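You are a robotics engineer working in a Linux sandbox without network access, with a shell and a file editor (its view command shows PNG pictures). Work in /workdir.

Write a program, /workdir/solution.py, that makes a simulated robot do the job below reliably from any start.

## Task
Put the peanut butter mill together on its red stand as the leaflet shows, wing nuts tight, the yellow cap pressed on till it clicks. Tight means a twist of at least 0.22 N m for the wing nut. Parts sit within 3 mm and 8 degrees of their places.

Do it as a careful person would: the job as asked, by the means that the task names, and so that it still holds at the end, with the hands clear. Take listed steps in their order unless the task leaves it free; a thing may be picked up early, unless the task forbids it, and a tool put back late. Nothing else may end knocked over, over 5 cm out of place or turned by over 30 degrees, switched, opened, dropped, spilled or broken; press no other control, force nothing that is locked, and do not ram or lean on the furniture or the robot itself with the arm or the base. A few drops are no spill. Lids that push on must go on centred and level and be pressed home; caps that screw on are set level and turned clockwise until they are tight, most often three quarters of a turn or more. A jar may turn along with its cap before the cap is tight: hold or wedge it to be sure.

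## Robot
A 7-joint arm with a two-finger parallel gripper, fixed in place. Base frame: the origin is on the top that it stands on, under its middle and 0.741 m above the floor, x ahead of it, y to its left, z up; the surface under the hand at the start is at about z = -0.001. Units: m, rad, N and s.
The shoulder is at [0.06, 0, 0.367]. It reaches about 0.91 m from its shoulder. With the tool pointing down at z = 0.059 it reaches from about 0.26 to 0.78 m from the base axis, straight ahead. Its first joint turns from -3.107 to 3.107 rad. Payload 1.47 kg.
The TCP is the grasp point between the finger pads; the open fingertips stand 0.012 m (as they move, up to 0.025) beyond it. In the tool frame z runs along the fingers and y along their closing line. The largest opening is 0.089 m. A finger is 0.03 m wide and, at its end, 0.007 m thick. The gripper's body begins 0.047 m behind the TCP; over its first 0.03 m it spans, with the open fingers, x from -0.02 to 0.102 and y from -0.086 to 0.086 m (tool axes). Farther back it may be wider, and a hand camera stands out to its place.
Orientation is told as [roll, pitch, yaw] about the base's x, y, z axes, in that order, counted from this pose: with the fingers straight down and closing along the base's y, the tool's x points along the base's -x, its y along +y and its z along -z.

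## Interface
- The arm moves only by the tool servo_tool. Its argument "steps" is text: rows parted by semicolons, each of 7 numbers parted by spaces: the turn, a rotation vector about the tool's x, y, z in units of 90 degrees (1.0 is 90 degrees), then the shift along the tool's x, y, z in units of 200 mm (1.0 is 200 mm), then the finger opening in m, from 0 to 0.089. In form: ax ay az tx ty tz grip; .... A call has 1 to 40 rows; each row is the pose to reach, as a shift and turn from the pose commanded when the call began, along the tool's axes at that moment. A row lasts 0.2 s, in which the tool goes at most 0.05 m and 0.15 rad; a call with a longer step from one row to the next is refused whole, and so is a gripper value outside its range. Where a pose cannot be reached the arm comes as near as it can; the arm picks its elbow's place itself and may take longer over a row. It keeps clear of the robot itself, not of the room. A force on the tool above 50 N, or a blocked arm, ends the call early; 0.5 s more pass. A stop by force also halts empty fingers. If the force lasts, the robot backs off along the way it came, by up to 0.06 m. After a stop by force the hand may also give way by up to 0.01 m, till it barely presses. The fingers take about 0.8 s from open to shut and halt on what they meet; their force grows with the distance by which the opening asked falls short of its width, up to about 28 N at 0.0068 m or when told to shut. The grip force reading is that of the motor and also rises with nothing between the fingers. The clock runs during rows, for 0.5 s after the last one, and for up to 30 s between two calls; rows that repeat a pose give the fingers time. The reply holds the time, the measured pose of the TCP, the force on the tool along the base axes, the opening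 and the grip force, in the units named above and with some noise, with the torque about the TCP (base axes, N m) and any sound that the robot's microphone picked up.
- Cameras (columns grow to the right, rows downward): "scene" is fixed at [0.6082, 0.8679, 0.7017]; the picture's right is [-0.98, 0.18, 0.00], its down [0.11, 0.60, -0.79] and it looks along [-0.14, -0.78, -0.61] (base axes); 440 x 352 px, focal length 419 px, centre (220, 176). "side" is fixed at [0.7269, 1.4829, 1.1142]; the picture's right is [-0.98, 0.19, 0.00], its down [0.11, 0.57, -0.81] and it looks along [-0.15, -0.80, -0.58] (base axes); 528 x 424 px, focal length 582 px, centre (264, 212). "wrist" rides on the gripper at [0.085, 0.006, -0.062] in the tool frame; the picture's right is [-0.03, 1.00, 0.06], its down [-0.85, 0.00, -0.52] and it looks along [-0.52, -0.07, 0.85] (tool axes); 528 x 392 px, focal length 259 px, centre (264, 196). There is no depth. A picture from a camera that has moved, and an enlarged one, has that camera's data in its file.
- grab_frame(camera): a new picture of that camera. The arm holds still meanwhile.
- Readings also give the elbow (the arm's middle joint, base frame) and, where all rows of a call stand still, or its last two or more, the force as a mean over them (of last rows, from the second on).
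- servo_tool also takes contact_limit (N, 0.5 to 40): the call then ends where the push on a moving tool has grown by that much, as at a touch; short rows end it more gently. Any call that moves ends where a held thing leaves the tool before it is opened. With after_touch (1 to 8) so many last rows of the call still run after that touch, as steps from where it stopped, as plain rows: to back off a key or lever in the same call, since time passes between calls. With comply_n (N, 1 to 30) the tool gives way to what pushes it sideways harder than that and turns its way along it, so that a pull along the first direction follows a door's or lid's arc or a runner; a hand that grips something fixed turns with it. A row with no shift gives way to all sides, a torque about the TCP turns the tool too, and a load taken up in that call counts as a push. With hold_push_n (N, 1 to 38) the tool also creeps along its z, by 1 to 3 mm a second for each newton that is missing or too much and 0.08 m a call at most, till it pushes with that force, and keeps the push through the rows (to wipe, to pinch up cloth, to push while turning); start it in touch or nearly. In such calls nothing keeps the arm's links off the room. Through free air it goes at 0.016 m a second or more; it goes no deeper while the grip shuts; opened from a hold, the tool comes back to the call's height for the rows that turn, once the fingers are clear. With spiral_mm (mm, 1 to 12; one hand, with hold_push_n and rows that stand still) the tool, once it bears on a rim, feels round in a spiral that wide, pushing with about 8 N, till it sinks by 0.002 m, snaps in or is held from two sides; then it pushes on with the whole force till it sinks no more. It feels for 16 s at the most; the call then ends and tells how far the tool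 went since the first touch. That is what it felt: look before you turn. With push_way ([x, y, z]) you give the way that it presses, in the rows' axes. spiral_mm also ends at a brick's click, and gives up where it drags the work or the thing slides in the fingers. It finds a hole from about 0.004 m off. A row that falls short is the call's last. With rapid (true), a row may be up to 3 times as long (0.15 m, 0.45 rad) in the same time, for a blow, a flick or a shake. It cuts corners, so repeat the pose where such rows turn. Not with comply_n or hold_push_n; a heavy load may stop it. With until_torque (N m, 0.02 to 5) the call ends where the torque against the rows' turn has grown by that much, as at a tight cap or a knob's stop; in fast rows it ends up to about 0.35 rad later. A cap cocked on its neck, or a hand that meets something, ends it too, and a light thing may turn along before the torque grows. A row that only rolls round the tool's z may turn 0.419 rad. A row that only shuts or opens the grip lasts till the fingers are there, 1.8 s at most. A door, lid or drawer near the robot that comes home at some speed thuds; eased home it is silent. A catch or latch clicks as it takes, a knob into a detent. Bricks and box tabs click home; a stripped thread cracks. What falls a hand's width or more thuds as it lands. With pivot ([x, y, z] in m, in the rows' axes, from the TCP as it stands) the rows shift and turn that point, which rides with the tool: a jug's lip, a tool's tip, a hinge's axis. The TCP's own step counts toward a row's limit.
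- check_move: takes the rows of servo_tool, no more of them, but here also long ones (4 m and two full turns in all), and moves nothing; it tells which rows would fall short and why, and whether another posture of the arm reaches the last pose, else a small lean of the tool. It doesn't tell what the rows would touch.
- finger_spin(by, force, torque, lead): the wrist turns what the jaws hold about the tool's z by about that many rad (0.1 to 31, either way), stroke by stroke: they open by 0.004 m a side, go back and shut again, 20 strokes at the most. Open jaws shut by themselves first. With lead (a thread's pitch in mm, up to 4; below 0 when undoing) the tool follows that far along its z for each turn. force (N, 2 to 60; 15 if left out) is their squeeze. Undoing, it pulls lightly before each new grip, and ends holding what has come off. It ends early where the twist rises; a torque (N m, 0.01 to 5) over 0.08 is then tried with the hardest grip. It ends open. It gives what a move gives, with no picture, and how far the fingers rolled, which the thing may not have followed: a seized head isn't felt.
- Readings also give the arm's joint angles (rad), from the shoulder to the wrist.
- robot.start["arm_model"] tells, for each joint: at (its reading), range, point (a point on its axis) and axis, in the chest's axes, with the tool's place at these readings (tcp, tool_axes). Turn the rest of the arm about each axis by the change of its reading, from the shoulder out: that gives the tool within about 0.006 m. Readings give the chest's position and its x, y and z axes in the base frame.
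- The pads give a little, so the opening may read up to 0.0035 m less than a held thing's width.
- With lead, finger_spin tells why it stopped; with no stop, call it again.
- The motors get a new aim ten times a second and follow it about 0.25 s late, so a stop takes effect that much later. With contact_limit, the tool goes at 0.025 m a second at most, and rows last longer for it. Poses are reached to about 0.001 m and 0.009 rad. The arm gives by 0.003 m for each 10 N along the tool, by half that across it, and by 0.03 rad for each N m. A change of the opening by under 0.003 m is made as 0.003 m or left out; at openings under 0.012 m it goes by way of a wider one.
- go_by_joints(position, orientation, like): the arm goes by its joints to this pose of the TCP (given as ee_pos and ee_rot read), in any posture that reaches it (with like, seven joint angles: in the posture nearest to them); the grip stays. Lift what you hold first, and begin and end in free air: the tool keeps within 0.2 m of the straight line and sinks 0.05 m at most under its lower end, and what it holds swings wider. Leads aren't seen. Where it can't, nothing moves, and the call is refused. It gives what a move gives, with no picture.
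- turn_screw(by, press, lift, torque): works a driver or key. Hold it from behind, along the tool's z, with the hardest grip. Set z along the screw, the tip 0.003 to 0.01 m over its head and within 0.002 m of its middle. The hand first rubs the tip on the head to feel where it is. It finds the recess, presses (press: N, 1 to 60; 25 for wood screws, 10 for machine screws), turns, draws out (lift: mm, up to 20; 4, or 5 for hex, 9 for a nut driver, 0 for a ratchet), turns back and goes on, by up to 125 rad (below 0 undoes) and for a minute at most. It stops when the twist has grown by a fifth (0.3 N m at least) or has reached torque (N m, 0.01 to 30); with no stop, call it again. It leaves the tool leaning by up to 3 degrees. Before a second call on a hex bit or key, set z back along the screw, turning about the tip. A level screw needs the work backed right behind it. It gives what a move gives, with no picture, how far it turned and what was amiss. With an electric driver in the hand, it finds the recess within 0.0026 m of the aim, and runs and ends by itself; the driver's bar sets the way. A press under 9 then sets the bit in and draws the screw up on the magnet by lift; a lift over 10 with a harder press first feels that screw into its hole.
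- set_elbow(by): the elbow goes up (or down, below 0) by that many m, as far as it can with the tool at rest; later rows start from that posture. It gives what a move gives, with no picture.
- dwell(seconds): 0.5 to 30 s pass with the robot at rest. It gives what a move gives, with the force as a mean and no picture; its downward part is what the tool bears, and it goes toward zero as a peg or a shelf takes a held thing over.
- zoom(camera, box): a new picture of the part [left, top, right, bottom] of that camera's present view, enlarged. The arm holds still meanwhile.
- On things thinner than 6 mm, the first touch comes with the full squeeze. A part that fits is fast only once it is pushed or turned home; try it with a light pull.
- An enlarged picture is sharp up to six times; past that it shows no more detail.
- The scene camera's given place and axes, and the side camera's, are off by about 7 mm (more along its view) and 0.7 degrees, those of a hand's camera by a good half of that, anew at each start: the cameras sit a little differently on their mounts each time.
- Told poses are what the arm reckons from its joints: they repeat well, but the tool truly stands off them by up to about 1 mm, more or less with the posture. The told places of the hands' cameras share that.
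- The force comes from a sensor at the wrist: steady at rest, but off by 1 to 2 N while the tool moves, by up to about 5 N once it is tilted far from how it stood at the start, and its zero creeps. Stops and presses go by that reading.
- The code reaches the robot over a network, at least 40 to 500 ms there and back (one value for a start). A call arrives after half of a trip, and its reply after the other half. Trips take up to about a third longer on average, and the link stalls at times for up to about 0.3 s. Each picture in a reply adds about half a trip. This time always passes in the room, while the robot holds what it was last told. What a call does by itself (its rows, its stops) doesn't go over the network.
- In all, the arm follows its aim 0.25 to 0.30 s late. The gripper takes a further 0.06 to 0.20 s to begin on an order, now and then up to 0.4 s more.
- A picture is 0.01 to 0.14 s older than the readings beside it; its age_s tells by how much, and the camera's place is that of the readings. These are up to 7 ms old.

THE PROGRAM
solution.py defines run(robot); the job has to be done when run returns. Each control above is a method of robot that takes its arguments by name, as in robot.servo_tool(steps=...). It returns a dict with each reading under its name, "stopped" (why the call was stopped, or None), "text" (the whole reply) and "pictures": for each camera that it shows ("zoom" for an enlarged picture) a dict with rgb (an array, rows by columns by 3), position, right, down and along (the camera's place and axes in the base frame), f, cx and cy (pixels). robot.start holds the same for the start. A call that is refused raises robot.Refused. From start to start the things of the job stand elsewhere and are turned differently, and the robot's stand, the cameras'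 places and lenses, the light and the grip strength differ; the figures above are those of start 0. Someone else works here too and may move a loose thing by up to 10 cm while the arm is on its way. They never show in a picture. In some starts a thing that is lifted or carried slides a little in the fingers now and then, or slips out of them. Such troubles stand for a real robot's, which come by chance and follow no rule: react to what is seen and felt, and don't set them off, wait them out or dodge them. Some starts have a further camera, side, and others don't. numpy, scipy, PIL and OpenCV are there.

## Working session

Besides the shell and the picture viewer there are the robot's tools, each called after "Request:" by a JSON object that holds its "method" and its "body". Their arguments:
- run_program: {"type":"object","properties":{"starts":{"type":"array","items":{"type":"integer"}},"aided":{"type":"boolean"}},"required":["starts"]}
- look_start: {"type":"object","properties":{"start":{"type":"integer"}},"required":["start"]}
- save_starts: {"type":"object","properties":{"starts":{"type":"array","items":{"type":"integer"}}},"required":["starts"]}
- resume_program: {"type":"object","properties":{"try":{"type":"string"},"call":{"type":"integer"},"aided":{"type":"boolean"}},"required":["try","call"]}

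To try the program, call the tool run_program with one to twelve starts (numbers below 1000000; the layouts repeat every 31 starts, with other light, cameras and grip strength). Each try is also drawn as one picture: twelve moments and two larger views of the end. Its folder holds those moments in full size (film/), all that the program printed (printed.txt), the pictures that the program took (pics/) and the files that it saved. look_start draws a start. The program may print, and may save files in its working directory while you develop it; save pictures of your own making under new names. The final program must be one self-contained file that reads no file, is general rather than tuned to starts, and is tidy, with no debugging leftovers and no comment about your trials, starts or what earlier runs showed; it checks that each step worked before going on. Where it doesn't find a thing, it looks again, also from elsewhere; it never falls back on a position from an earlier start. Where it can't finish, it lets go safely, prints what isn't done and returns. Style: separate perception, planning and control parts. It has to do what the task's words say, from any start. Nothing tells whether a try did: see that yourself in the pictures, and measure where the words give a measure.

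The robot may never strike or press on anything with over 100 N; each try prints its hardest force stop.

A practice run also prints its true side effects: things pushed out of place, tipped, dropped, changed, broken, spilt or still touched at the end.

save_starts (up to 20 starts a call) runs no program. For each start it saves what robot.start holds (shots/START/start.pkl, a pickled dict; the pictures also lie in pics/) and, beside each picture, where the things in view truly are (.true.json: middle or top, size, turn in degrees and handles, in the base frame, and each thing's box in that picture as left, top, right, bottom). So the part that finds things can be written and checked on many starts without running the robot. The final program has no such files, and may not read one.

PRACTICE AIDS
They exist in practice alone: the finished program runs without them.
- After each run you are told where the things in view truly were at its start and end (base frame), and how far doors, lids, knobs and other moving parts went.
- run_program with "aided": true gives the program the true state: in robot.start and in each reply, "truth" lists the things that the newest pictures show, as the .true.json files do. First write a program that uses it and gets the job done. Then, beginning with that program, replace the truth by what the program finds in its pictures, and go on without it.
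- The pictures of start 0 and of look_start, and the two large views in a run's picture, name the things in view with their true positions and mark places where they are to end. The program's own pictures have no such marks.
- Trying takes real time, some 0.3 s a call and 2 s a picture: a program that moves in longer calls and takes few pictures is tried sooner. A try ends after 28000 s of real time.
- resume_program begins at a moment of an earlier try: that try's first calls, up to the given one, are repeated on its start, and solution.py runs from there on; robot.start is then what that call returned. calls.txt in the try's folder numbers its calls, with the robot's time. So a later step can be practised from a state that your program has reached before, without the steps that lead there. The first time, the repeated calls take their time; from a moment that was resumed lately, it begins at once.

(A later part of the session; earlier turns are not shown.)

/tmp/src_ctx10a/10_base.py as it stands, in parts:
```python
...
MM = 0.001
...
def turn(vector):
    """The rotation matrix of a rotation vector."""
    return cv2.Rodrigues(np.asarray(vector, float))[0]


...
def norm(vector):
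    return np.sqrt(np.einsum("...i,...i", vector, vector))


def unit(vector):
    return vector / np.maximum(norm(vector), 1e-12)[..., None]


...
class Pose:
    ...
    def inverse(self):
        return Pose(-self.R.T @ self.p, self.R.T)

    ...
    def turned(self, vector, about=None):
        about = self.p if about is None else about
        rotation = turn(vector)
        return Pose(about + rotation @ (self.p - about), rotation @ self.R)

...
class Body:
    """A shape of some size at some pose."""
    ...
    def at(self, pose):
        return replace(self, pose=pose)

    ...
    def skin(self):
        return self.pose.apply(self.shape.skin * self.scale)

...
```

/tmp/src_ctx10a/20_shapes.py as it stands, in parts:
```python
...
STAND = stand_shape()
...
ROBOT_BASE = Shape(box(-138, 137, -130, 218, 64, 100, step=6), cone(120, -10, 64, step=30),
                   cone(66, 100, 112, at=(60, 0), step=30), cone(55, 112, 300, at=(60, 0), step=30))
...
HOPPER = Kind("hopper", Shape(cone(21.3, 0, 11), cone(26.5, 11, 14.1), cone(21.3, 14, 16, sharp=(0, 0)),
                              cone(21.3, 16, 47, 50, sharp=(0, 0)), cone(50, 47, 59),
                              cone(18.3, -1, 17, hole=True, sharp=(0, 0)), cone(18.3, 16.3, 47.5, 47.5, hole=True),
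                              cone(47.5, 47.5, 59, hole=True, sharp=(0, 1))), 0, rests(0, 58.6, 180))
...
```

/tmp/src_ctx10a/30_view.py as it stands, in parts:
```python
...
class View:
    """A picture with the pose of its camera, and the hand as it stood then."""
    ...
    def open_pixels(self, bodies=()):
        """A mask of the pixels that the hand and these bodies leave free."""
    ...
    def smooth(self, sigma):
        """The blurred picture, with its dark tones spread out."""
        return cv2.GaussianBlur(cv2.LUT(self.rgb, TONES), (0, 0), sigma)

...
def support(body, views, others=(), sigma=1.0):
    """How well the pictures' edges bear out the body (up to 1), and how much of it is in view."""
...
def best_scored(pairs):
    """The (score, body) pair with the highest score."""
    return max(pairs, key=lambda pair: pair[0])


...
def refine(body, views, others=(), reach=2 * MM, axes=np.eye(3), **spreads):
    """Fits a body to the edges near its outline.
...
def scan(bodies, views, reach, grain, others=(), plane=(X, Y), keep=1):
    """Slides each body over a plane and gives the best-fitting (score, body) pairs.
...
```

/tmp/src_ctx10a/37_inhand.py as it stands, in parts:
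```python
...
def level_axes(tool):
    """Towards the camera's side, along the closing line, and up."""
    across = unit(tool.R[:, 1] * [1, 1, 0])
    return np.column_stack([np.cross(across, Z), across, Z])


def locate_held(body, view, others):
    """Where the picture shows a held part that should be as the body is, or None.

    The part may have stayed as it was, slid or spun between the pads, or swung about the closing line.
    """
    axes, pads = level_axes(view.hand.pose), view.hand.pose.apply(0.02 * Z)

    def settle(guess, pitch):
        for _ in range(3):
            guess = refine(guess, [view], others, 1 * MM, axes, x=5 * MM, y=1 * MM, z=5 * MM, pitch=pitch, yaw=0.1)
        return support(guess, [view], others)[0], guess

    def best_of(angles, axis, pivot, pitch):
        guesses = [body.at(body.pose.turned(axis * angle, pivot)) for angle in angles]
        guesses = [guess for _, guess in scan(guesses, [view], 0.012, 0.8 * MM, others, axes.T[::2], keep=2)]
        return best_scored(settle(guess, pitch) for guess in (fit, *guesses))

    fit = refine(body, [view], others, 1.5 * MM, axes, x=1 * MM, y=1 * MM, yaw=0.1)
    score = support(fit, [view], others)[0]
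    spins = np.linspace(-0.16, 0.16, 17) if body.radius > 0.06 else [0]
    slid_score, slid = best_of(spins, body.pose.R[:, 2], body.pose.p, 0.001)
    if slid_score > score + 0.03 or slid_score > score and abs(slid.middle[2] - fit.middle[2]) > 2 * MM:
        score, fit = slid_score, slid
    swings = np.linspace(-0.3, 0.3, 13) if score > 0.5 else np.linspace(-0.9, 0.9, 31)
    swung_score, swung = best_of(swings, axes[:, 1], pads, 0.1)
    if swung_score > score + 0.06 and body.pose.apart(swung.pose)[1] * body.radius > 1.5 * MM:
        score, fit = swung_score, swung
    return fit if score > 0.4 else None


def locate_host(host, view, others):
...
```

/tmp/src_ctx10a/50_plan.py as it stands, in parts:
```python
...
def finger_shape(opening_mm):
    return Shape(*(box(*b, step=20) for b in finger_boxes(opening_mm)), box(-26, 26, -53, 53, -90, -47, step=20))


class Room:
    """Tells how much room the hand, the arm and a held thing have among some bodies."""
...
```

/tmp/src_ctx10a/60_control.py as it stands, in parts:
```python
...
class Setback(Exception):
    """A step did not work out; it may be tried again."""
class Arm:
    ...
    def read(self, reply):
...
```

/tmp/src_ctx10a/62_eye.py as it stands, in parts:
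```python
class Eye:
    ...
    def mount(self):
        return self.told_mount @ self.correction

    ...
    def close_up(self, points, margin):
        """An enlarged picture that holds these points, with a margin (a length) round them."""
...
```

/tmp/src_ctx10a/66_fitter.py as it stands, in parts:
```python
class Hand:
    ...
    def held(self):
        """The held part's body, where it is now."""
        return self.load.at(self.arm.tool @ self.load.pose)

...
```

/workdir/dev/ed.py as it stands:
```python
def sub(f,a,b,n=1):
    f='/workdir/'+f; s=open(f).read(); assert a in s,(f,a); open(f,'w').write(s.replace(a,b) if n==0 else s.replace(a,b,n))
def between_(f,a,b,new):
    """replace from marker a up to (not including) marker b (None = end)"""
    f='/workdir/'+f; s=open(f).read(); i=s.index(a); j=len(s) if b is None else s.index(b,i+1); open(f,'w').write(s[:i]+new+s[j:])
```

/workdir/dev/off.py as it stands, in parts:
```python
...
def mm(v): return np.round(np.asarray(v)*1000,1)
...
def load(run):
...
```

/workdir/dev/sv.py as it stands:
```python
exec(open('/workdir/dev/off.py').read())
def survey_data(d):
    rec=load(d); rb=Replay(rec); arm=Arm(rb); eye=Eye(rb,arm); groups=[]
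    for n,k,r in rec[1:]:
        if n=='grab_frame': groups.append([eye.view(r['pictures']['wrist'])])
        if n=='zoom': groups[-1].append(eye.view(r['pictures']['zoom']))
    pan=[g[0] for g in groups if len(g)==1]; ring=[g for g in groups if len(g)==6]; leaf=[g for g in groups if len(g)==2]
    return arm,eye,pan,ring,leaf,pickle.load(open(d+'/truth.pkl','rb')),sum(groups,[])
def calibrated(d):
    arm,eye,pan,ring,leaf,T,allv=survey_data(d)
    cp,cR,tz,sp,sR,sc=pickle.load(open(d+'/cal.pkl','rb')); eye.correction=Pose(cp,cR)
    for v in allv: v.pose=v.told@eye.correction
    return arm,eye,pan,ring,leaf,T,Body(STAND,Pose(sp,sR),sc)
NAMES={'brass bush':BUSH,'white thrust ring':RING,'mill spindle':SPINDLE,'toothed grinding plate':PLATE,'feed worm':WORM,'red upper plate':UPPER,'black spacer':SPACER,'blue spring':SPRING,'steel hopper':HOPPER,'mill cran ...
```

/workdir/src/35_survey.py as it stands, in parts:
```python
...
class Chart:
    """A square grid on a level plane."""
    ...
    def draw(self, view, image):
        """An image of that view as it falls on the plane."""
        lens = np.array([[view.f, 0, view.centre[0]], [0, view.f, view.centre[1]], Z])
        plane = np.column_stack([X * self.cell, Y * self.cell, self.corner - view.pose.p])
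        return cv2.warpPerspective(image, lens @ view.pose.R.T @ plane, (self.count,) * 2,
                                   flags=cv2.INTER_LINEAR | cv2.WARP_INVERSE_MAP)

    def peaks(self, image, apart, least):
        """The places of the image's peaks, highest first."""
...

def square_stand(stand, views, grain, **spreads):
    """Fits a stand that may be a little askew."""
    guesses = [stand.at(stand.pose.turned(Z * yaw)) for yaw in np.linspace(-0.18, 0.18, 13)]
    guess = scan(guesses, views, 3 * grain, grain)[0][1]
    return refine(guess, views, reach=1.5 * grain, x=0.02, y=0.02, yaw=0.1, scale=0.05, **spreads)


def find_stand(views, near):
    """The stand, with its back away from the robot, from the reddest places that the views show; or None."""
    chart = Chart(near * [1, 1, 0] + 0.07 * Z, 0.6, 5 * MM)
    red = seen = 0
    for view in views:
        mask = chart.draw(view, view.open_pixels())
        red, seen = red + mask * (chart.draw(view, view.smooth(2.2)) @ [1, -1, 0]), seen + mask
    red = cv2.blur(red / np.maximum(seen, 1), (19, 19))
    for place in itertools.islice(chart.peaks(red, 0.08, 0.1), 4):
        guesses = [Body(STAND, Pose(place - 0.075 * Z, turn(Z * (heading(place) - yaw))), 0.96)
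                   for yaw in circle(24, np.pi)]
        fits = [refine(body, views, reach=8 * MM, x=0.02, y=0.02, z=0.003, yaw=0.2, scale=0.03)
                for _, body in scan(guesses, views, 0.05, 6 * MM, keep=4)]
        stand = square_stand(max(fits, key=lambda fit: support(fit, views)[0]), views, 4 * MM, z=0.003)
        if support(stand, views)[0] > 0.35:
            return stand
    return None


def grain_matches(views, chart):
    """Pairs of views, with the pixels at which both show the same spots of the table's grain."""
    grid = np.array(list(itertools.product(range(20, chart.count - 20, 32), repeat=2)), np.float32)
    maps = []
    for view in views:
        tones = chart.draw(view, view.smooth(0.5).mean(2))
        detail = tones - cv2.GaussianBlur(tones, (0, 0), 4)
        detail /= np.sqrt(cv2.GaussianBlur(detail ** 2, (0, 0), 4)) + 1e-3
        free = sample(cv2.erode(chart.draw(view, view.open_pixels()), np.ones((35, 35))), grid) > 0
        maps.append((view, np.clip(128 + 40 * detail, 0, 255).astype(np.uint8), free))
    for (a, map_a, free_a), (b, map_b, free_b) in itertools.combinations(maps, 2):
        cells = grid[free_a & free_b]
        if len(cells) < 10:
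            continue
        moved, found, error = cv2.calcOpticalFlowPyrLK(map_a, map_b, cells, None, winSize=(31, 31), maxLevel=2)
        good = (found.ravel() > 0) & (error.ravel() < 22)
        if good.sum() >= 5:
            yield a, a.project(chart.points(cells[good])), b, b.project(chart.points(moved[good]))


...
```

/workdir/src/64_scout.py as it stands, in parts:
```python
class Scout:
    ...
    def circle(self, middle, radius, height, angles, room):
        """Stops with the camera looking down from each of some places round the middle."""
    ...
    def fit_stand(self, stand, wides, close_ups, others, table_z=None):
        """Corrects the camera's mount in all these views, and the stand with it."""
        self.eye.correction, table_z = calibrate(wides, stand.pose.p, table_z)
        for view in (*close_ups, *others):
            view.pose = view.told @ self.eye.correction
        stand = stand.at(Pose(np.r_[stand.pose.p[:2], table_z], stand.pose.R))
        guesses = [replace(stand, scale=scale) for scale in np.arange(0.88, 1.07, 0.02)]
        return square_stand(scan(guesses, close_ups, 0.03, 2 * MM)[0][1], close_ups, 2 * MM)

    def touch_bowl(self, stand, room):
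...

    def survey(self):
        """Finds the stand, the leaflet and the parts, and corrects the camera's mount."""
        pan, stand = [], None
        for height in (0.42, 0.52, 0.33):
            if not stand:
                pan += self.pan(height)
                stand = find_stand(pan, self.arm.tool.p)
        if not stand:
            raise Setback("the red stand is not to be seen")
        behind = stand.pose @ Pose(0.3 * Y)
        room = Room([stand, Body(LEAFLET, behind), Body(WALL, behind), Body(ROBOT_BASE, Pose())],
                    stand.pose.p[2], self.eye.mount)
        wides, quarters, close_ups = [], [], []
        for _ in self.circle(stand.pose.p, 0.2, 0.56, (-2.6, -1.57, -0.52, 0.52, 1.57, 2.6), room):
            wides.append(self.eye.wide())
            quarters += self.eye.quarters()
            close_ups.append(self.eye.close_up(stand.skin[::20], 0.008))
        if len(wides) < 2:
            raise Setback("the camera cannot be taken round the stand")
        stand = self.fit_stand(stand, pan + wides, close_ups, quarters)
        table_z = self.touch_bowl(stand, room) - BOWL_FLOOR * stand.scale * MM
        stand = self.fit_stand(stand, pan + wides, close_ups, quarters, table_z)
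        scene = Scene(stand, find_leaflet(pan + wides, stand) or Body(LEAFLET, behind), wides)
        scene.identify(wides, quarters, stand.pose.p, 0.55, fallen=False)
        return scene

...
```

```bash
cd /workdir && python - <<'EOF'
exec(open('dev/ed.py').read())
between_('src/35_survey.py','def square_stand','def grain_matches','''def find_stand(views, near):
    """The stand, roughly, from the reddest places that the views show, or None."""
    chart = Chart(near * [1, 1, 0] + 0.07 * Z, 0.6, 5 * MM)
    red = seen = 0
    for view in views:
        mask = chart.draw(view, view.open_pixels())
        red, seen = red + mask * (chart.draw(view, view.smooth(2.2)) @ [1, -1, 0]), seen + mask
    red = cv2.blur(red / np.maximum(seen, 1), (19, 19))
    for place in itertools.islice(chart.peaks(red, 0.08, 0.1), 4):
        guesses = [Body(STAND, Pose(place - 0.075 * Z, turn(Z * yaw)), 0.96) for yaw in circle(30)]
        fits = [refine(body, views, reach=8 * MM, x=0.02, y=0.02, z=0.003, yaw=0.2, scale=0.03)
                for _, body in scan(guesses, views, 0.05, 6 * MM, keep=4)]
        score, stand = best_scored((support(fit, views)[0], fit) for fit in fits)
        if score > 0.35:
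            return stand
    return None


def match_stand(rough, views):
    """The stand in close pictures; the rough one may be off in size and place, askew, or the other way round."""
    sized = scan([replace(rough, scale=scale) for scale in np.arange(0.84, 1.11, 0.02)], views, 0.04, 2 * MM)[0][1]
    fits = []
    for half_turn in (0, np.pi):
        guesses = [sized.at(sized.pose.turned(Z * (half_turn + yaw))) for yaw in np.linspace(-0.18, 0.18, 13)]
        guess = scan(guesses, views, 6 * MM, 2 * MM)[0][1]
        fits.append(refine(guess, views, reach=3 * MM, x=0.01, y=0.01, yaw=0.1, scale=0.05))
    return max(fits, key=lambda fit: support(fit, views)[0])


''')
sub('src/64_scout.py','''        stand = stand.at(Pose(np.r_[stand.pose.p[:2], table_z], stand.pose.R))
        guesses = [replace(stand, scale=scale) for scale in np.arange(0.88, 1.07, 0.02)]
        return square_stand(scan(guesses, close_ups, 0.03, 2 * MM)[0][1], close_ups, 2 * MM)
''','''        return match_stand(stand.at(Pose(np.r_[stand.pose.p[:2], table_z], stand.pose.R)), close_ups)
''')
between_('src/64_scout.py','    def survey(self):','        behind = stand.pose','''    def spot_stand(self):
        """Looks round for the stand, then at it from above; gives it, and the pictures from all round."""
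        pan, stand = [], None
        for height in (0.42, 0.52, 0.33):
            if not stand:
                pan += self.pan(height)
                stand = find_stand(pan, self.arm.tool.p)
        if not stand:
            raise Setback("the red stand is not to be seen")
        room = Room([stand, Body(ROBOT_BASE, Pose())], stand.pose.p[2], self.eye.mount)
        for _ in self.circle(stand.pose.p, 0, 0.5, (0,), room):
            stand = match_stand(stand, [self.eye.close_up(stand.skin[::20], 0.03)])
        return stand, pan

    def survey(self):
        """Finds the stand, the leaflet and the parts, and corrects the camera's mount."""
        stand, pan = self.spot_stand()
''')
EOF
sed -n 1,140p src/50_plan.py; dev/w.sh 040_start210 425 445 | cut -c1-150;  dev/w.sh 040_start210 470 526 | cut -c1-150 | head -70
```

```text
# =============================================================================
# Planning: the arm's reach, the hand's room, routes and grasps
# =============================================================================

class ArmModel:
    """Forward and inverse kinematics from the model that the robot tells."""

    def __init__(self, start):
        model = start["arm_model"]
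        chest = Pose(np.array(start["chest position"]),
                     turn(turn_vector(np.array(start["chest axes"]).T)))
        self.home = np.array(model["at"])
        self.low, self.high = np.array(model["range"]).T + [[0.06], [-0.06]]
        self.low[3] = 0.52
        self.low[6] += 0.12
        self.high[6] -= 0.12
        self.points = chest.apply(np.array(model["point"]))
        self.axes = unit(np.array(model["axis"]) @ chest.R.T)
        self.tool = chest @ Pose(np.array(model["tcp"]),
                                 turn(turn_vector(np.array(model["tool_axes"]).T)))
        self.shoulder = self.points[0]

    def forward(self, joints):
        """The tool's pose, and a point on each joint's axis and that axis."""
        link, points, axes = Pose(), [], []
        for point, axis, angle in zip(self.points, self.axes, joints - self.home):
            points.append(link.apply(point))
            axes.append(link.R @ axis)
            rotation = turn(axis * angle)
            link = link @ Pose(point - rotation @ point, rotation)
        return link @ self.tool, np.array(points), np.array(axes)

    def bearing(self, point):
        return heading(point - self.shoulder)

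    def span(self, point):
        return norm((point - self.shoulder)[..., :2])

    def awkwardness(self, joints):
        """Grows from 0 to 1 as a joint nears its limit or the wrist straightens, and on as that bends up."""
        slack = min((joints - self.low).min(), (self.high - joints).min(), joints[5])
        return np.clip(1 - slack / 0.3, 0, 1.5)

    def solve(self, pose):
        """Joint angles for the pose, with the elbow up and little twist in the arm, or None."""
        wrist = pose.p - 0.25 * pose.R[:, 2]
        if norm(wrist - self.shoulder) > 0.725:
            return None
        bearing = self.bearing(wrist)
        roll = wrap(bearing - heading(pose.R[:, 1]) - np.pi / 2)
        wrist_down = self.settle(pose, [bearing, 0.2, 0, 1.8, 0, 0.9, roll], afresh=True)
        if wrist_down is not None and abs(wrist_down[4]) < 2:
            return wrist_down
        wrist_up = self.settle(pose, [bearing, 0.7, 0, 2.4, 0, -1.2, roll], afresh=True)
        return wrist_up if wrist_up is not None and abs(wrist_up[4]) < 1.1 else wrist_down

    def settle(self, pose, seed, afresh=False):
        """Joint angles for the pose that are near the seed, or None."""
        joints = np.array(seed, float)
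        twist = np.array([0, 0, 1.0, 0, 0.6, 0, 0])
        for round_ in range(40):
            tool, points, axes = self.forward(joints)
            error = np.r_[pose.p - tool.p, 0.3 * cv2.Rodrigues(pose.R @ tool.R.T)[0].ravel()]
            if round_ > 8 * afresh and np.abs(error).max() < 1e-4:
                break
            rates = np.vstack([np.cross(axes, tool.p - points).T, 0.3 * axes.T])
            ease = -0.7 * twist * joints * (round_ < 8)
            step = ease + rates.T @ np.linalg.solve(rates @ rates.T + 1e-5 * np.eye(6), error - rates @ ease)
            joints += step / max(1.0, np.abs(step).max() / 0.4)
        else:
            return None
        if afresh:
            joints[6] = wrap(joints[6])
        return joints if self.allows(joints, points) else None

    def allows(self, joints, points):
        from_post = norm((np.linspace(points[1], points[3], 9) - CAMERA_POST)[:, :2]).min()
        return ((joints > self.low) & (joints < self.high)).all() and from_post > 0.11


PAD_HALF = 16 * MM
FULL_OPENING = 89 * MM


def fingertip(opening):
    """How far the fingertips stand beyond the TCP."""
    return np.interp(opening / MM, (0, 10, 20, 30, 40, 55, 70, 89),
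                     (24.4, 25.2, 25.4, 25.1, 24.2, 22.1, 18.7, 12.1)) * MM


@lru_cache(maxsize=None)
def finger_boxes(opening_mm):
    """The fingers and their links as boxes in the tool frame (mm)."""
    y, tip = opening_mm / 2, fingertip(opening_mm * MM) / MM
    one = [(-16, 16, y, y + 7.5, tip - 41, tip), (-9, 9, y + 7, y + 15, tip - 45, tip - 8),
           (-14.5, 14.5, min(y + 4, 22), y + 19, -50, tip - 40), (-7, 7, y + 17, y + 35, -70, tip - 46),
           (-7, 7, y + 30, min(y + 52, 87), -95, tip - 58)]
    return np.array(one + [(x0, x1, -y1, -y0, z0, z1) for x0, x1, y0, y1, z0, z1 in one])


@lru_cache(maxsize=None)
def finger_shape(opening_mm):
    return Shape(*(box(*b, step=20) for b in finger_boxes(opening_mm)), box(-26, 26, -53, 53, -90, -47, step=20))


class Room:
    """Tells how much room the hand, the arm and a held thing have among some bodies."""

    def __init__(self, bodies, table_z, camera):
        self.points = np.vstack([b.skin for b in bodies])
        self.tree = cKDTree(self.points)
        self.table_z = table_z
        x, y, z = camera.apply(-16 * MM * Z) / MM
        self.bulk = np.array([(-26, 26, -53, 53, -85, -47), (-37, 37, -53, 53, -150, -85),
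                              (-58, -33, -18, 18, -121, -82), (30, x, y - 12, y + 12, -130, z - 5),
                              (x - 19, x + 19, y - 17, y + 17, z - 19, z + 19), (-44, 44, -58, 58, -300, -150)])

    def hand_boxes(self, opening):
        """The middles and half sizes of the hand's boxes, and how much bigger each one counts."""
        fingers = finger_boxes(round(opening / MM))
        boxes = np.vstack([fingers, self.bulk]) * MM
        spare = np.r_[np.zeros(len(fingers)), np.full(len(self.bulk), 3 * MM)]
        return (boxes[:, ::2] + boxes[:, 1::2]) / 2, (boxes[:, 1::2] - boxes[:, ::2]) / 2, spare

    def over_table(self, tool, opening):
        """How high each of the hand's boxes is over the table."""
        middles, halves, spare = self.hand_boxes(opening)
        return tool.apply(middles)[:, 2] - halves @ np.abs(tool.R[2]) - spare - self.table_z

    def for_hand(self, tool, opening, enough=0.03):
        """The least gap round the hand; the fingers may come as near to the table as they like."""
        heights = self.over_table(tool, opening)
        if heights.min() < 0:
            return heights.min()
        middles, halves, spare = self.hand_boxes(opening)
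        centres, gap = tool.apply(middles), min(enough, heights[spare > 0].min())
        nearest = self.tree.query(centres, distance_upper_bound=0.25)[0] - norm(halves) - spare
        for k in np.argsort(nearest):
            if nearest[k] > gap or gap < 0:
                break
 [425] servo t772 [397.9 44.4 148. ] F [0.3 -0.7 0.6] w 4.0 25.7 
 [426] servo t774 [397.9 44.4 148. ] F [0.4 -0.5 0.4] w 4.0 25.4 
 [427] servo t775 [397.9 44.4 148. ] F [0.1 -0.6 0.9] w 4.0 25.6 
 [428] servo t776 [397.9 44.4 148. ] F [-0.1 -0.1 0.8] w 14.0 0.0 
 [429] servo t777 [397.8 43.8 238.7] F [0.4 -0.5 0.4] w 14.0 0.1 
===== 12 hopper call 429
 [430] dwell t778 {'seconds': 0.5} [397.8 44.2 238.2] F [0.2 -0.3 0.5] w 14.0 0.0 
 [431] servo t781 [397.8 44.2 238.2] F [0.2 -0.2 0.3] w 20.8 0.1 
 [432] go_by t783 [838.3 210.1 140.2] F [-0.2 -0.7 0.6] w 20.8 0.1 
refit True [-1.4 -0.4 0. ] [0. 0. 0.] [0.95 0.82] d[-0.2 0.4 0.6] yaw -74.0 tilt 0
take [l0.55 y0 c0.0 > l0.55 y-5 c0.8 =1.7] w5.3
 [434] servo t785 [836.7 209.1 94.7] F [0. -0.5 0.5] w 20.8 0.1 
 [435] servo t786 cl5 [837.2 209.3 70. ] F [-0.3 -0.8 0.6] w 20.8 0.0 
 [436] servo t788 [836.8 209.1 69.6] F [-0.3 -0.9 0.8] w 3.2 24.9 
 [437] servo t789 [837.1 209.2 115.9] F [-0.2 -0.8 0.7] w 0.0 22.8 stopped in row 5: the held thing left the tool
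PRINT Setback: the hopper slipped out of the fingers.
===== 12 hopper call 437
SEARCH
 [438] servo t791 [837. 209.2 116.2] F [-0.3 -0.6 0.5] w 88.8 0.1 
 [439] go_by t794 [586.4 127.8 298.8] F [-0.4 -0.7 0.6] w 88.8 0.0 
 [445] go_by t797 [682. 209.8 297.9] F [-0.3 -0.5 0.7] w 88.8 0.1 
 [470] go_by t814 [840.4 207.9 140.3] F [-0.3 -0.4 0.6] w 20.8 0.1 
refit True [-0.2 -0.8 0. ] [0. 0. 0.] [0.95 0.82] d[-0.3 0.8 0.6] yaw -75.0 tilt 0
take [l0.55 y0 c0.0 > l0.55 y-5 c0.8 =1.7] w5.3
 [472] servo t816 [840.3 206.8 95.6] F [-0.5 -0.8 1.1] w 20.8 0.1 
 [473] servo t817 cl5 [839.6 206.9 70.3] F [-0.4 -0.5 0.9] w 20.8 0.1 
 [474] servo t819 [839.6 206.9 70. ] F [-0.4 -0.9 0.8] w 2.8 24.3 
 [475] servo t820 [839.9 206.9 139.9] F [-0.2 -0.6 0. ] w 2.8 24.7 
 [476] go_by t823 [445.4 48.6 340.6] F [-0.3 -0.5 -0.4] w 2.8 24.4 
 [477] servo t825 [444.8 49.2 280.6] F [-0.4 -0.5 0. ] w 2.8 24.7 
inhand True [-2.9 0.1 5.3] [-0. 0. -1.1] [0.82 0.72] d[-0.6 2.3 -2.4] yaw -93.0 tilt 4
host [0.1 0.3 0. ] [0.85 0.33]
 [480] servo t827 [442.5 48.6 264.1] F [-0.4 -0.2 -0.2] w 2.8 24.7 
 [481] servo t836 cl5 [442.8 48.3 182.5] F [-0.4 -1.8 1.5] w 2.8 24.9 stopped in row 40: TOUCH
gap 12.4 [-0. -0.3] d[-0.8 2.2 -2.4] yaw -93.0 tilt 4
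 [482] servo t837 [442.8 48.6 184.9] F [-0.4 -0.8 -0.2] w 2.8 24.6 
inhand True [-0.2 0.1 0. ] [0. -0. -0.3] [0.84 0.69] d[-0.9 3. -2.7] yaw -93.0 tilt 4
 [484] servo t839 [443.5 47. 184.8] F [-0.5 -0.4 -0.3] w 2.8 24.6 
 [485] servo t840 cl5 [443.2 47.7 182.4] F [-0.3 -1. -0.1] w 2.8 24.6 stopped in row 6: TOUCH
gap 10.9 [-0. 0.5] d[-0.8 2.4 -0.9] yaw -93.0 tilt 4
 [486] servo t841 [442.7 47.2 184.2] F [-0.3 -0.6 -0.3] w 2.8 25.5 
 [487] servo t842 [442. 47.2 184.2] F [0. -0.4 -0.1] w 2.8 24.9 
 [488] servo t844 cl5 [442.2 47.1 181.9] F [0.2 -1. 0.4] w 2.8 25.5 stopped in row 5: TOUCH
gap 10.4 [0.1 -0.1] d[-0.9 2. -0.4] yaw -93.0 tilt 5
 [489] servo t845 [442. 47.7 184. ] F [-0.4 -0.6 0.1] w 2.8 24.8 
 [490] servo t846 [443.4 47.9 183.3] F [-0.4 -0.8 0.2] w 2.8 24.8 
 [491] servo t847 cl5 [443. 48. 182.6] F [-0.2 -0.8 0.5] w 2.8 24.6 stopped in row 4: TOUCH
gap 11.1 [-0.1 -0.2] d[-0.7 2.1 -1.1] yaw -93.0 tilt 4
 [492] servo t848 [443.3 48. 184.6] F [-0.6 -0.8 0.1] w 2.8 24.8 
 [493] servo t849 [442.9 46.2 183.6] F [-0.2 -0.5 -0.3] w 2.8 24.6 
 [494] servo t851 cl5 [443.5 45.6 180.6] F [-1.3 -2. 1.7] w 2.8 24.7 stopped in row 5: TOUCH
gap 9.2 [0.2 -0.5] d[-1.1 2.5 -0.1] yaw -92.0 tilt 5
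 [495] servo t852 [443. 46. 185.3] F [-0.3 -0.6 -0.2] w 2.8 25.1 
 [496] servo t853 [444.3 47.3 186.3] F [-0.3 -0.7 -0.3] w 2.8 25.4 
 [497] servo t855 cl5 [444.2 46.5 181.6] F [-1.5 -2.4 1.7] w 2.8 24.3 stopped in row 7: TOUCH
gap 10.1 [-0.2 -0.7] d[-1.8 2.6 -0.1] yaw -92.0 tilt 5
 [498] servo t856 [444.5 47.7 184.8] F [-0.4 -0.1 0. ] w 2.8 24.9 
inhand True [0.2 1.4 3.8] [-0. 0. -0.8] [0.78 0.67] d[-1. 3.8 -4. ] yaw -93.0 tilt 5
 [500] servo t858 [443.6 47.7 184.8] F [0.1 -0.7 0. ] w 2.8 24.8 
 [501] servo t859 cl5 [444.2 47.1 182.2] F [-1. -2.3 1.8] w 2.8 25.3 stopped in row 5: TOUCH
gap 10.8 [0.5 -1.1] d[-0.4 3.1 -0.7] yaw -92.0 tilt 5
 [502] servo t860 [443.1 48.6 185.2] F [0.1 -0.9 -0.2] w 2.8 24.7 
 [503] servo t861 [445.3 48.4 185.9] F [-0.4 -0.5 -0.1] w 2.8 24.8 
 [504] servo t863 cl5 [445.5 47.5 182.2] F [-1.7 -1.5 2.7] w 2.8 25.0 stopped in row 5: TOUCH
gap 10.8 [-0.1 -0.7] d[-0.8 2.7 0.3] yaw -92.0 tilt 6
 [505] servo t864 [445.4 48.1 185.9] F [-0.4 -0.8 -0.1] w 2.8 24.5 
 [506] servo t865 [444.4 48.9 186.3] F [-0.2 -1.1 -0.3] w 2.8 25.0 
 [507] servo t866 cl5 [444.5 49.1 183.6] F [-0.1 -1.1 0.2] w 2.8 24.8 stopped in row 6: TOUCH
gap 12.1 [-0.1 -0.3] d[0.2 2.2 -1.1] yaw -93.0 tilt 4
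 [508] servo t867 [444.5 48.7 184.7] F [0.2 -1. -0.2] w 2.8 25.0 
 [509] servo t868 [442.3 48.2 185. ] F [0.3 -1.1 0.2] w 2.8 24.7 
 [510] servo t870 cl5 [442.7 47.5 182.3] F [0.2 -1.2 0.3] w 2.8 25.1 stopped in row 5: TOUCH
gap 10.8 [0.1 -0.9] d[0. 2.8 -0.7] yaw -93.0 tilt 4
 [511] servo t871 [442.4 47.8 185.6] F [-0.3 -0.8 -0.2] w 2.8 24.5 
 [512] servo t872 [443.1 49.3 186. ] F [-0.3 -0.5 -0.1] w 2.8 24.4 
 [513] servo t874 cl5 [443.8 48.9 183. ] F [0.4 -1.4 0.6] w 2.8 25.0 stopped in row 6: TOUCH
gap 11.5 [0.4 -0.5] d[-0.2 2.4 -0.5] yaw -93.0 tilt 5
 [514] servo t875 [443.3 49.3 185. ] F [0. -1.1 -0.7] w 2.8 24.6 
inhand True [-1.2 0.5 2. ] [-0. -0. -0.6] [0.86 0.69] d[-0.9 2.5 -3.4] yaw -93.0 tilt 4
 [516] servo t877 [445.1 49. 185.1] F [-0.4 -1. -0.2] w 2.8 25.1 
 [517] servo t878 cl5 [445.1 48.2 182.6] F [-1.4 -2.8 2.8] w 2.8 24.7 stopped in row 4: TOUCH
gap 11.3 [0. -0.8] d[-1. 2.7 -0.2] yaw -92.0 tilt 5
 [518] servo t879 [444.8 49.4 185.5] F [-0.1 -1. -0.3] w 2.8 25.2 
 [519] servo t880 [445.2 47.9 186.2] F [-0.3 -0.5 -0.2] w 2.8 24.7 
 [520] servo t882 cl5 [446.3 46.9 181.6] F [-2.8 -4.1 4.5] w 2.8 25.3 stopped in row 6: TOUCH
gap 10.2 [0.1 -1.2] d[-2.1 3.1 0.8] yaw -92.0 tilt 7
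 [521] servo t883 [446. 48. 185.8] F [0.1 -0.6 -0.3] w 2.8 24.3 
 [522] servo t884 [444.4 49.4 187.1] F [0.3 -1.2 -0.1] w 2.8 25.4 
 [523] servo t885 cl5 [444.3 49.2 183.7] F [0.1 -1.4 0.3] w 2.8 25.0 stopped in row 5: TOUCH
gap 12.3 [0.4 -0.9] d[-1.3 1.8 -1.2] yaw -92.0 tilt 5
PRINT Setback: the hopper does not go down to its seat.
```

```bash
cd /workdir && cat dev/harness.py | head -60; grep -l held.pkl dev/t*.py; grep -n "HOPPER" src/5*.py src/6*.py; ls runs/*/held.pkl | wc -l; ls runs/*/rec.pkl | wc -l
```

```text
# ---------------------------------------------------------------- dev harness
import pickle, time, traceback, sys, os
np.set_printoptions(precision=2, suppress=True, linewidth=220)
OUT = None
def P(*a):
    print(*a, file=OUT, flush=True)
def mm(v): return np.round(np.asarray(v) * 1000, 1)
class Recorder:
    def __init__(s, robot):
        global OUT
        OUT = open('out.txt', 'w')
        s.robot = robot; s.start = robot.start; s.Refused = robot.Refused; s.n = 0
        s.file = open('rec.pkl', 'wb'); s.keep('start', {}, robot.start); s.truth = robot.start.get('truth'); s.t0 = time.time(); s.time = 0
    def keep(s, name, kw, r):
        if isinstance(r, dict):
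            r = dict(r); r['pictures'] = {k: {**p, 'rgb': cv2.imencode('.png', p['rgb'])[1]} for k, p in (r.get('pictures') or {}).items()}
        pickle.dump((name, kw, r), s.file); s.file.flush()
    def __getattr__(s, name):
        def call(**kw):
            s.n += 1
            try: r = getattr(s.robot, name)(**kw)
            except s.Refused as e:
                s.n -= 1; P(f'  REFUSED', name, str(e)[:200]); raise
            s.keep(name, kw, r); s.last = r
            if r.get('truth') is not None: s.truth = r['truth']
            opts = {k: v for k, v in kw.items() if k not in ('steps', 'position', 'orientation', 'like', 'box', 'camera')}
            if 'ee_pos' in r and name not in ('zoom', 'grab_frame'):
                s.time = r['time_s']
                extra = [l for l in r['text'].splitlines() if l.strip() and not l.startswith(('time_s', 'ee_', 'ft_', 'moment', 'grip_w', 'grasp_f', 'joint a', 'elbow', 'chest', 'mean force', 'truth', 'joints allow', 'stops so far'))]
                P(f'  [{s.n}] {name[:5]} t{r["time_s"]:.0f}', opts or '', mm(r['ee_pos']), 'F', np.round(r['ft_force'], 1), 'M', np.round(r['moment'], 2), 'w', mm(r['grip_width']), r['grasp_force'], ' | '.join(extra)[:420])
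            else: P(f'  [{s.n}] {name}', r['text'][:200].replace('\n', ' ') if name == 'check_move' else '')
            return r
        return call
def run(robot):
    r = Recorder(robot)
    try: main(r)
    except Exception: P(traceback.format_exc()); print(traceback.format_exc()[-600:])
    print('calls', r.n, 'real', round(time.time() - r.t0), 'cpu', round(time.process_time()), 'sim', r.time)
dev/t20.py
dev/t24.py
src/52_grasp.py:35:         Step(HOPPER, (SPINDLE_TOP, 150, 123.3), 112.3),
src/52_grasp.py:101:    HOPPER: [*(Grip(5.3, 48.5, 59, aside=side * 47.35, offsets=(0,)) for side in (-1, 1)),
58
89
```

```bash
cd /workdir && cat > dev/t48.py <<'EOF'
exec(open('/workdir/dev/sv.py').read())
out=[]
for d in sorted(glob.glob('runs/*')):
    if not all(os.path.exists(d+'/'+f) for f in('held.pkl','rec.pkl')) or not glob.glob(d+'/ck_*.pkl'): continue
    H=[]
    with open(d+'/held.pkl','rb') as f:
        while True:
            try: H.append(pickle.load(f))
            except EOFError: break
    H=[h for h in H if h[1]=='hopper']
    if not H: continue
    c=pickle.load(open(sorted(glob.glob(d+'/ck_*.pkl'))[0],'rb'))
    if not os.path.exists(d+'/ck_0.pkl'): continue
    rec=[]
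    with open(d+'/rec.pkl','rb') as f:
        while True:
            try: rec.append(pickle.load(f))
            except EOFError: break
    for n,_,p,R,s in H:
        if n>=len(rec) or rec[n][0]!='zoom': continue
        r=rec[n][2]; T=[t for t in r.get('truth') or () if t['name']=='steel hopper']
        if T: out.append((d[5:],n,p,R,s,r['pictures']['zoom'],c['corr'],c['mount'],r.get('grip_width',rec[n-1][2]['grip_width']),T[0]))
pickle.dump(out,open('/tmp/hop.pkl','wb')); print(len(out),out[0][-1])
EOF
python dev/t48.py; cat > dev/t49.py <<'EOF'
exec(open('/workdir/dev/off.py').read())
for d,n,p,R,s,pc,corr,mount,w,T in pickle.load(open('/tmp/hop.pkl','rb')):
    pc=dict(pc,rgb=cv2.imdecode(pc['rgb'],1)); v=View(pc,Pose(*corr)); v.hand=Body(finger_shape(round(w/MM)),v.told@Pose(*mount).inverse())
    b=Body(HOPPER.shape,Pose(p,R),s); axes=level_axes(v.hand.pose)
    f=locate_held(b,v,[]) or b
    fits=[]
    for g in (b,f):
        for _ in range(3): g=refine(g,[v],[],1.5*MM,axes,x=4*MM,y=4*MM,z=4*MM,pitch=.1,roll=.1)
        fits.append((support(g,[v])[0],g))
    sg,g=best_scored(fits)
    e=lambda b: (T['centre']-b.middle)@axes
    if T['tilt']>=2 or norm(e(f))>2.2*MM or norm(e(g))>2.2*MM or abs(np.degrees(g.pose.tilt)-T['tilt'])>1.5:
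        print(d,n,'w%.1f'%(w/MM),'T',T['tilt'],'| old %.2f t%.1f'%(support(f,[v])[0],np.degrees(f.pose.tilt)),mm(e(f)),'| new %.2f t%.1f'%(sg,np.degrees(g.pose.tilt)),mm(e(g)))
EOF
python dev/t49.py | sed 's/  */ /g; s/_start/_/'
```

```text
66 {'name': 'steel hopper', 'centre': [0.532, 0.273, 0.241], 'size': [0.096, 0.096, 0.056], 'yaw': 162.0, 'tilt': 0, 'foot_top_z': [0.213, 0.27]}
025_51 459 w2.8 T 3 | old 0.89 t0.1 [ 0.4 -0.3 -1.8] | new 0.90 t2.7 [ 0.5 0.6 -0.5]
025_51 464 w2.8 T 3 | old 0.88 t0.2 [ 0.6 -1.7 -2.2] | new 0.90 t2.6 [ 0.7 -0.9 -1. ]
025_51 477 w2.8 T 3 | old 0.86 t0.1 [ 0.4 -1.7 -2.2] | new 0.88 t2.9 [ 0.4 -1.1 -1.2]
025_51 493 w2.8 T 3 | old 0.83 t0.2 [ 1.7 -1. -2.5] | new 0.88 t2.7 [ 0.8 -0.3 -0.8]
025_53 607 w3.2 T 6 | old 0.52 t4.8 [-1.8 -1.2 5.6] | new 0.62 t6.3 [-0.1 -0.2 3. ]
030_68 499 w3.1 T 6 | old 0.42 t0.2 [-1.7 0.7 2. ] | new 0.47 t2.5 [-1.2 0.6 2.1]
033_83 1000 w38.1 T 57 | old 0.87 t58.5 [-0.4 0.1 -0.4] | new 0.88 t57.5 [-0.1 0.2 0.1]
033_83 1109 w2.4 T 2 | old 0.89 t0.2 [-0.3 -1.2 0.9] | new 0.90 t2.2 [-0.3 -0.7 0.2]
033_85 1146 w4.3 T 1 | old 0.42 t0.4 [-4.9 -0.6 4.7] | new 0.57 t2.9 [-2.4 0.9 1.9]
034_86 556 w3.2 T 4 | old 0.52 t0.4 [ 3. -2.6 -8.2] | new 0.59 t4.7 [ 2.5 -1.1 -6. ]
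034_86 603 w2.3 T 5 | old 0.61 t0.3 [-0.6 -2.4 -0.8] | new 0.69 t4.3 [ 3.3 -1.7 -3.8]
035_108 469 w2.9 T 4 | old 0.91 t4.1 [ 0.2 0.1 -0.6] | new 0.90 t4.1 [ 0.2 0. -0.6]
035_113 516 w2.9 T 4 | old 0.63 t0.4 [ 2.1 -1.6 -4.6] | new 0.63 t0.8 [ 2.1 -1.5 -4.5]
035_113 521 w2.9 T 3 | old 0.61 t0.3 [ 2.1 -1.6 -4.7] | new 0.61 t1.4 [ 1.9 -1.4 -4.2]
035_113 525 w2.9 T 4 | old 0.77 t0.3 [ 1. -2.5 -2.3] | new 0.82 t3.9 [ 0.9 -0.7 0.1]
035_114 514 w3.1 T 5 | old 0.59 t0.2 [ 2.9 0.8 -5.6] | new 0.62 t0.5 [ 2.8 0.7 -4.7]
035_114 519 w3.1 T 6 | old 0.65 t0.3 [ 3.4 1.1 -4.1] | new 0.67 t0.8 [ 3.3 1.3 -4.1]
035_114 523 w3.1 T 6 | old 0.89 t6.4 [ 0.6 -0.4 0.4] | new 0.89 t6.4 [ 0.7 -0.4 0.4]
035_115 496 w3.6 T 4 | old 0.54 t0.3 [ 0.6 0.4 -3.6] | new 0.61 t2.6 [-1.8 -0.2 0.5]
035_115 502 w3.6 T 7 | old 0.85 t6.7 [-0.2 -0.1 0.5] | new 0.85 t6.8 [-0.2 -0.2 0.6]
035_116 464 w3.0 T 3 | old 0.69 t6.4 [ 1.2 -0.4 -0.5] | new 0.73 t5.2 [ 1.1 -1.2 -1.2]
037_102 527 w4.3 T 1 | old 0.48 t0.4 [-3.7 0.7 2.5] | new 0.60 t2.0 [-2. -0.5 0.5]
040_206 444 w2.9 T 3 | old 0.89 t0.4 [-0. -0.6 -2.1] | new 0.89 t2.9 [-0. -0.4 -1.8]
040_206 450 w3.2 T 4 | old 0.76 t0.1 [ 0.6 -1.7 -2.9] | new 0.79 t3.9 [ 0.6 -0.4 -1.1]
040_210 478 w2.8 T 4 | old 0.82 t0.1 [ 0.6 -2.3 -2.4] | new 0.90 t3.5 [ 0.5 -1.1 -0.8]
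040_210 483 w2.8 T 4 | old 0.80 t0.1 [ 0.8 -3. -2.7] | new 0.86 t3.2 [ 0.8 -1.4 -0.4]
040_210 499 w2.8 T 5 | old 0.74 t0.1 [ 0.9 -3.9 -4. ] | new 0.87 t4.5 [ 0.4 -0.8 -0.5]
040_210 515 w2.8 T 4 | old 0.83 t0.1 [ 0.7 -2.3 -3.3] | new 0.86 t3.3 [ 0.4 -0.7 -1. ]
040_210 528 w2.8 T 5 | old 0.68 t0.1 [ 1.7 -2.4 -1.1] | new 0.76 t3.3 [ 1.4 -0.7 1. ]
```

```bash
cd /workdir && python - <<'EOF'
exec(open('dev/ed.py').read())
sub('src/37_inhand.py','''def locate_held(body, view, others):
''','''def locate_drooping(body, view, others, axes, pads):
    """The support and the body of a part that is held by its rim, so that it may tip either way."""
    down = np.cross(Z, unit(body.middle - pads))
    guesses = [body.at(body.pose.turned(down * droop + axes[:, 1] * swing, pads))
               for droop in (-0.03, 0, 0.03, 0.06, 0.09) for swing in np.linspace(-0.15, 0.15, 11)]
    fits = [guess for _, guess in scan(guesses, [view], 8 * MM, 1 * MM, others, axes.T[::2], keep=5)]
    for _ in range(2):
        fits = [refine(fit, [view], others, 1.5 * MM, axes, x=3 * MM, y=3 * MM, z=3 * MM, roll=0.1, pitch=0.1)
                for fit in fits]
    return best_scored((support(fit, [view], others)[0], fit) for fit in fits)


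def locate_held(body, view, others):
''')
sub('src/37_inhand.py','''        score, fit = swung_score, swung
''','''        score, fit = swung_score, swung
    if abs((body.pose.p - pads) @ axes[:, 1]) > 0.035 and body.pose.tilt < 0.5:
        score, fit = best_scored([(score + 0.01, fit), locate_drooping(body, view, others, axes, pads)])
''')
EOF
cat > dev/t49.py <<'EOF'
exec(open('/workdir/dev/off.py').read())
t0=time.time();E=[]
for d,n,p,R,s,pc,corr,mount,w,T in pickle.load(open('/tmp/hop.pkl','rb')):
    pc=dict(pc,rgb=cv2.imdecode(pc['rgb'],1)); v=View(pc,Pose(*corr)); v.hand=Body(finger_shape(round(w/MM)),v.told@Pose(*mount).inverse())
    b=Body(HOPPER.shape,Pose(p,R),s); axes=level_axes(v.hand.pose)
    f=locate_held(b,v,[]) or b
    e=(T['centre']-f.middle)@axes; E.append([norm(e[:2])/MM,abs(e[2])/MM,abs(np.degrees(f.pose.tilt)-T['tilt']),support(f,[v])[0]])
    if norm(e)>1.9*MM or E[-1][2]>1.2 or E[-1][3]<.75:
        print(d,n,'w%.1f'%(w/MM),'T',T['tilt'],'| %.2f t%.1f'%(support(f,[v])[0],np.degrees(f.pose.tilt)),mm(e))
print(np.percentile(E,[10,50,90,100],axis=0),(time.time()-t0)/66)
EOF
python dev/t49.py | sed 's/  */ /g; s/_start/_/'
```

```text
025_51 459 w2.8 T 3 | 0.89 t0.1 [ 0.4 -0.3 -1.8]
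033_83 1000 w38.1 T 57 | 0.87 t58.5 [-0.4 0.1 -0.4]
033_83 1109 w2.4 T 2 | 0.89 t0.2 [-0.3 -1.2 0.9]
033_85 1146 w4.3 T 1 | 0.78 t1.4 [-1.7 0.1 1. ]
034_86 556 w3.2 T 4 | 0.83 t6.2 [ 1.6 -0.5 -1.8]
034_86 603 w2.3 T 5 | 0.93 t3.4 [ 1.2 -1.1 -2.1]
035_114 514 w3.1 T 5 | 0.75 t8.4 [ 1.7 -0.2 -0.2]
040_206 444 w2.9 T 3 | 0.89 t0.4 [-0. -0.6 -2.1]
[[0.25 0.07 0.08 0.8 ]
 [0.72 0.43 0.27 0.87]
 [1.42 1.13 1.23 0.91]
 [1.74 2.12 3.39 0.93]] 1.4366313327442517
```

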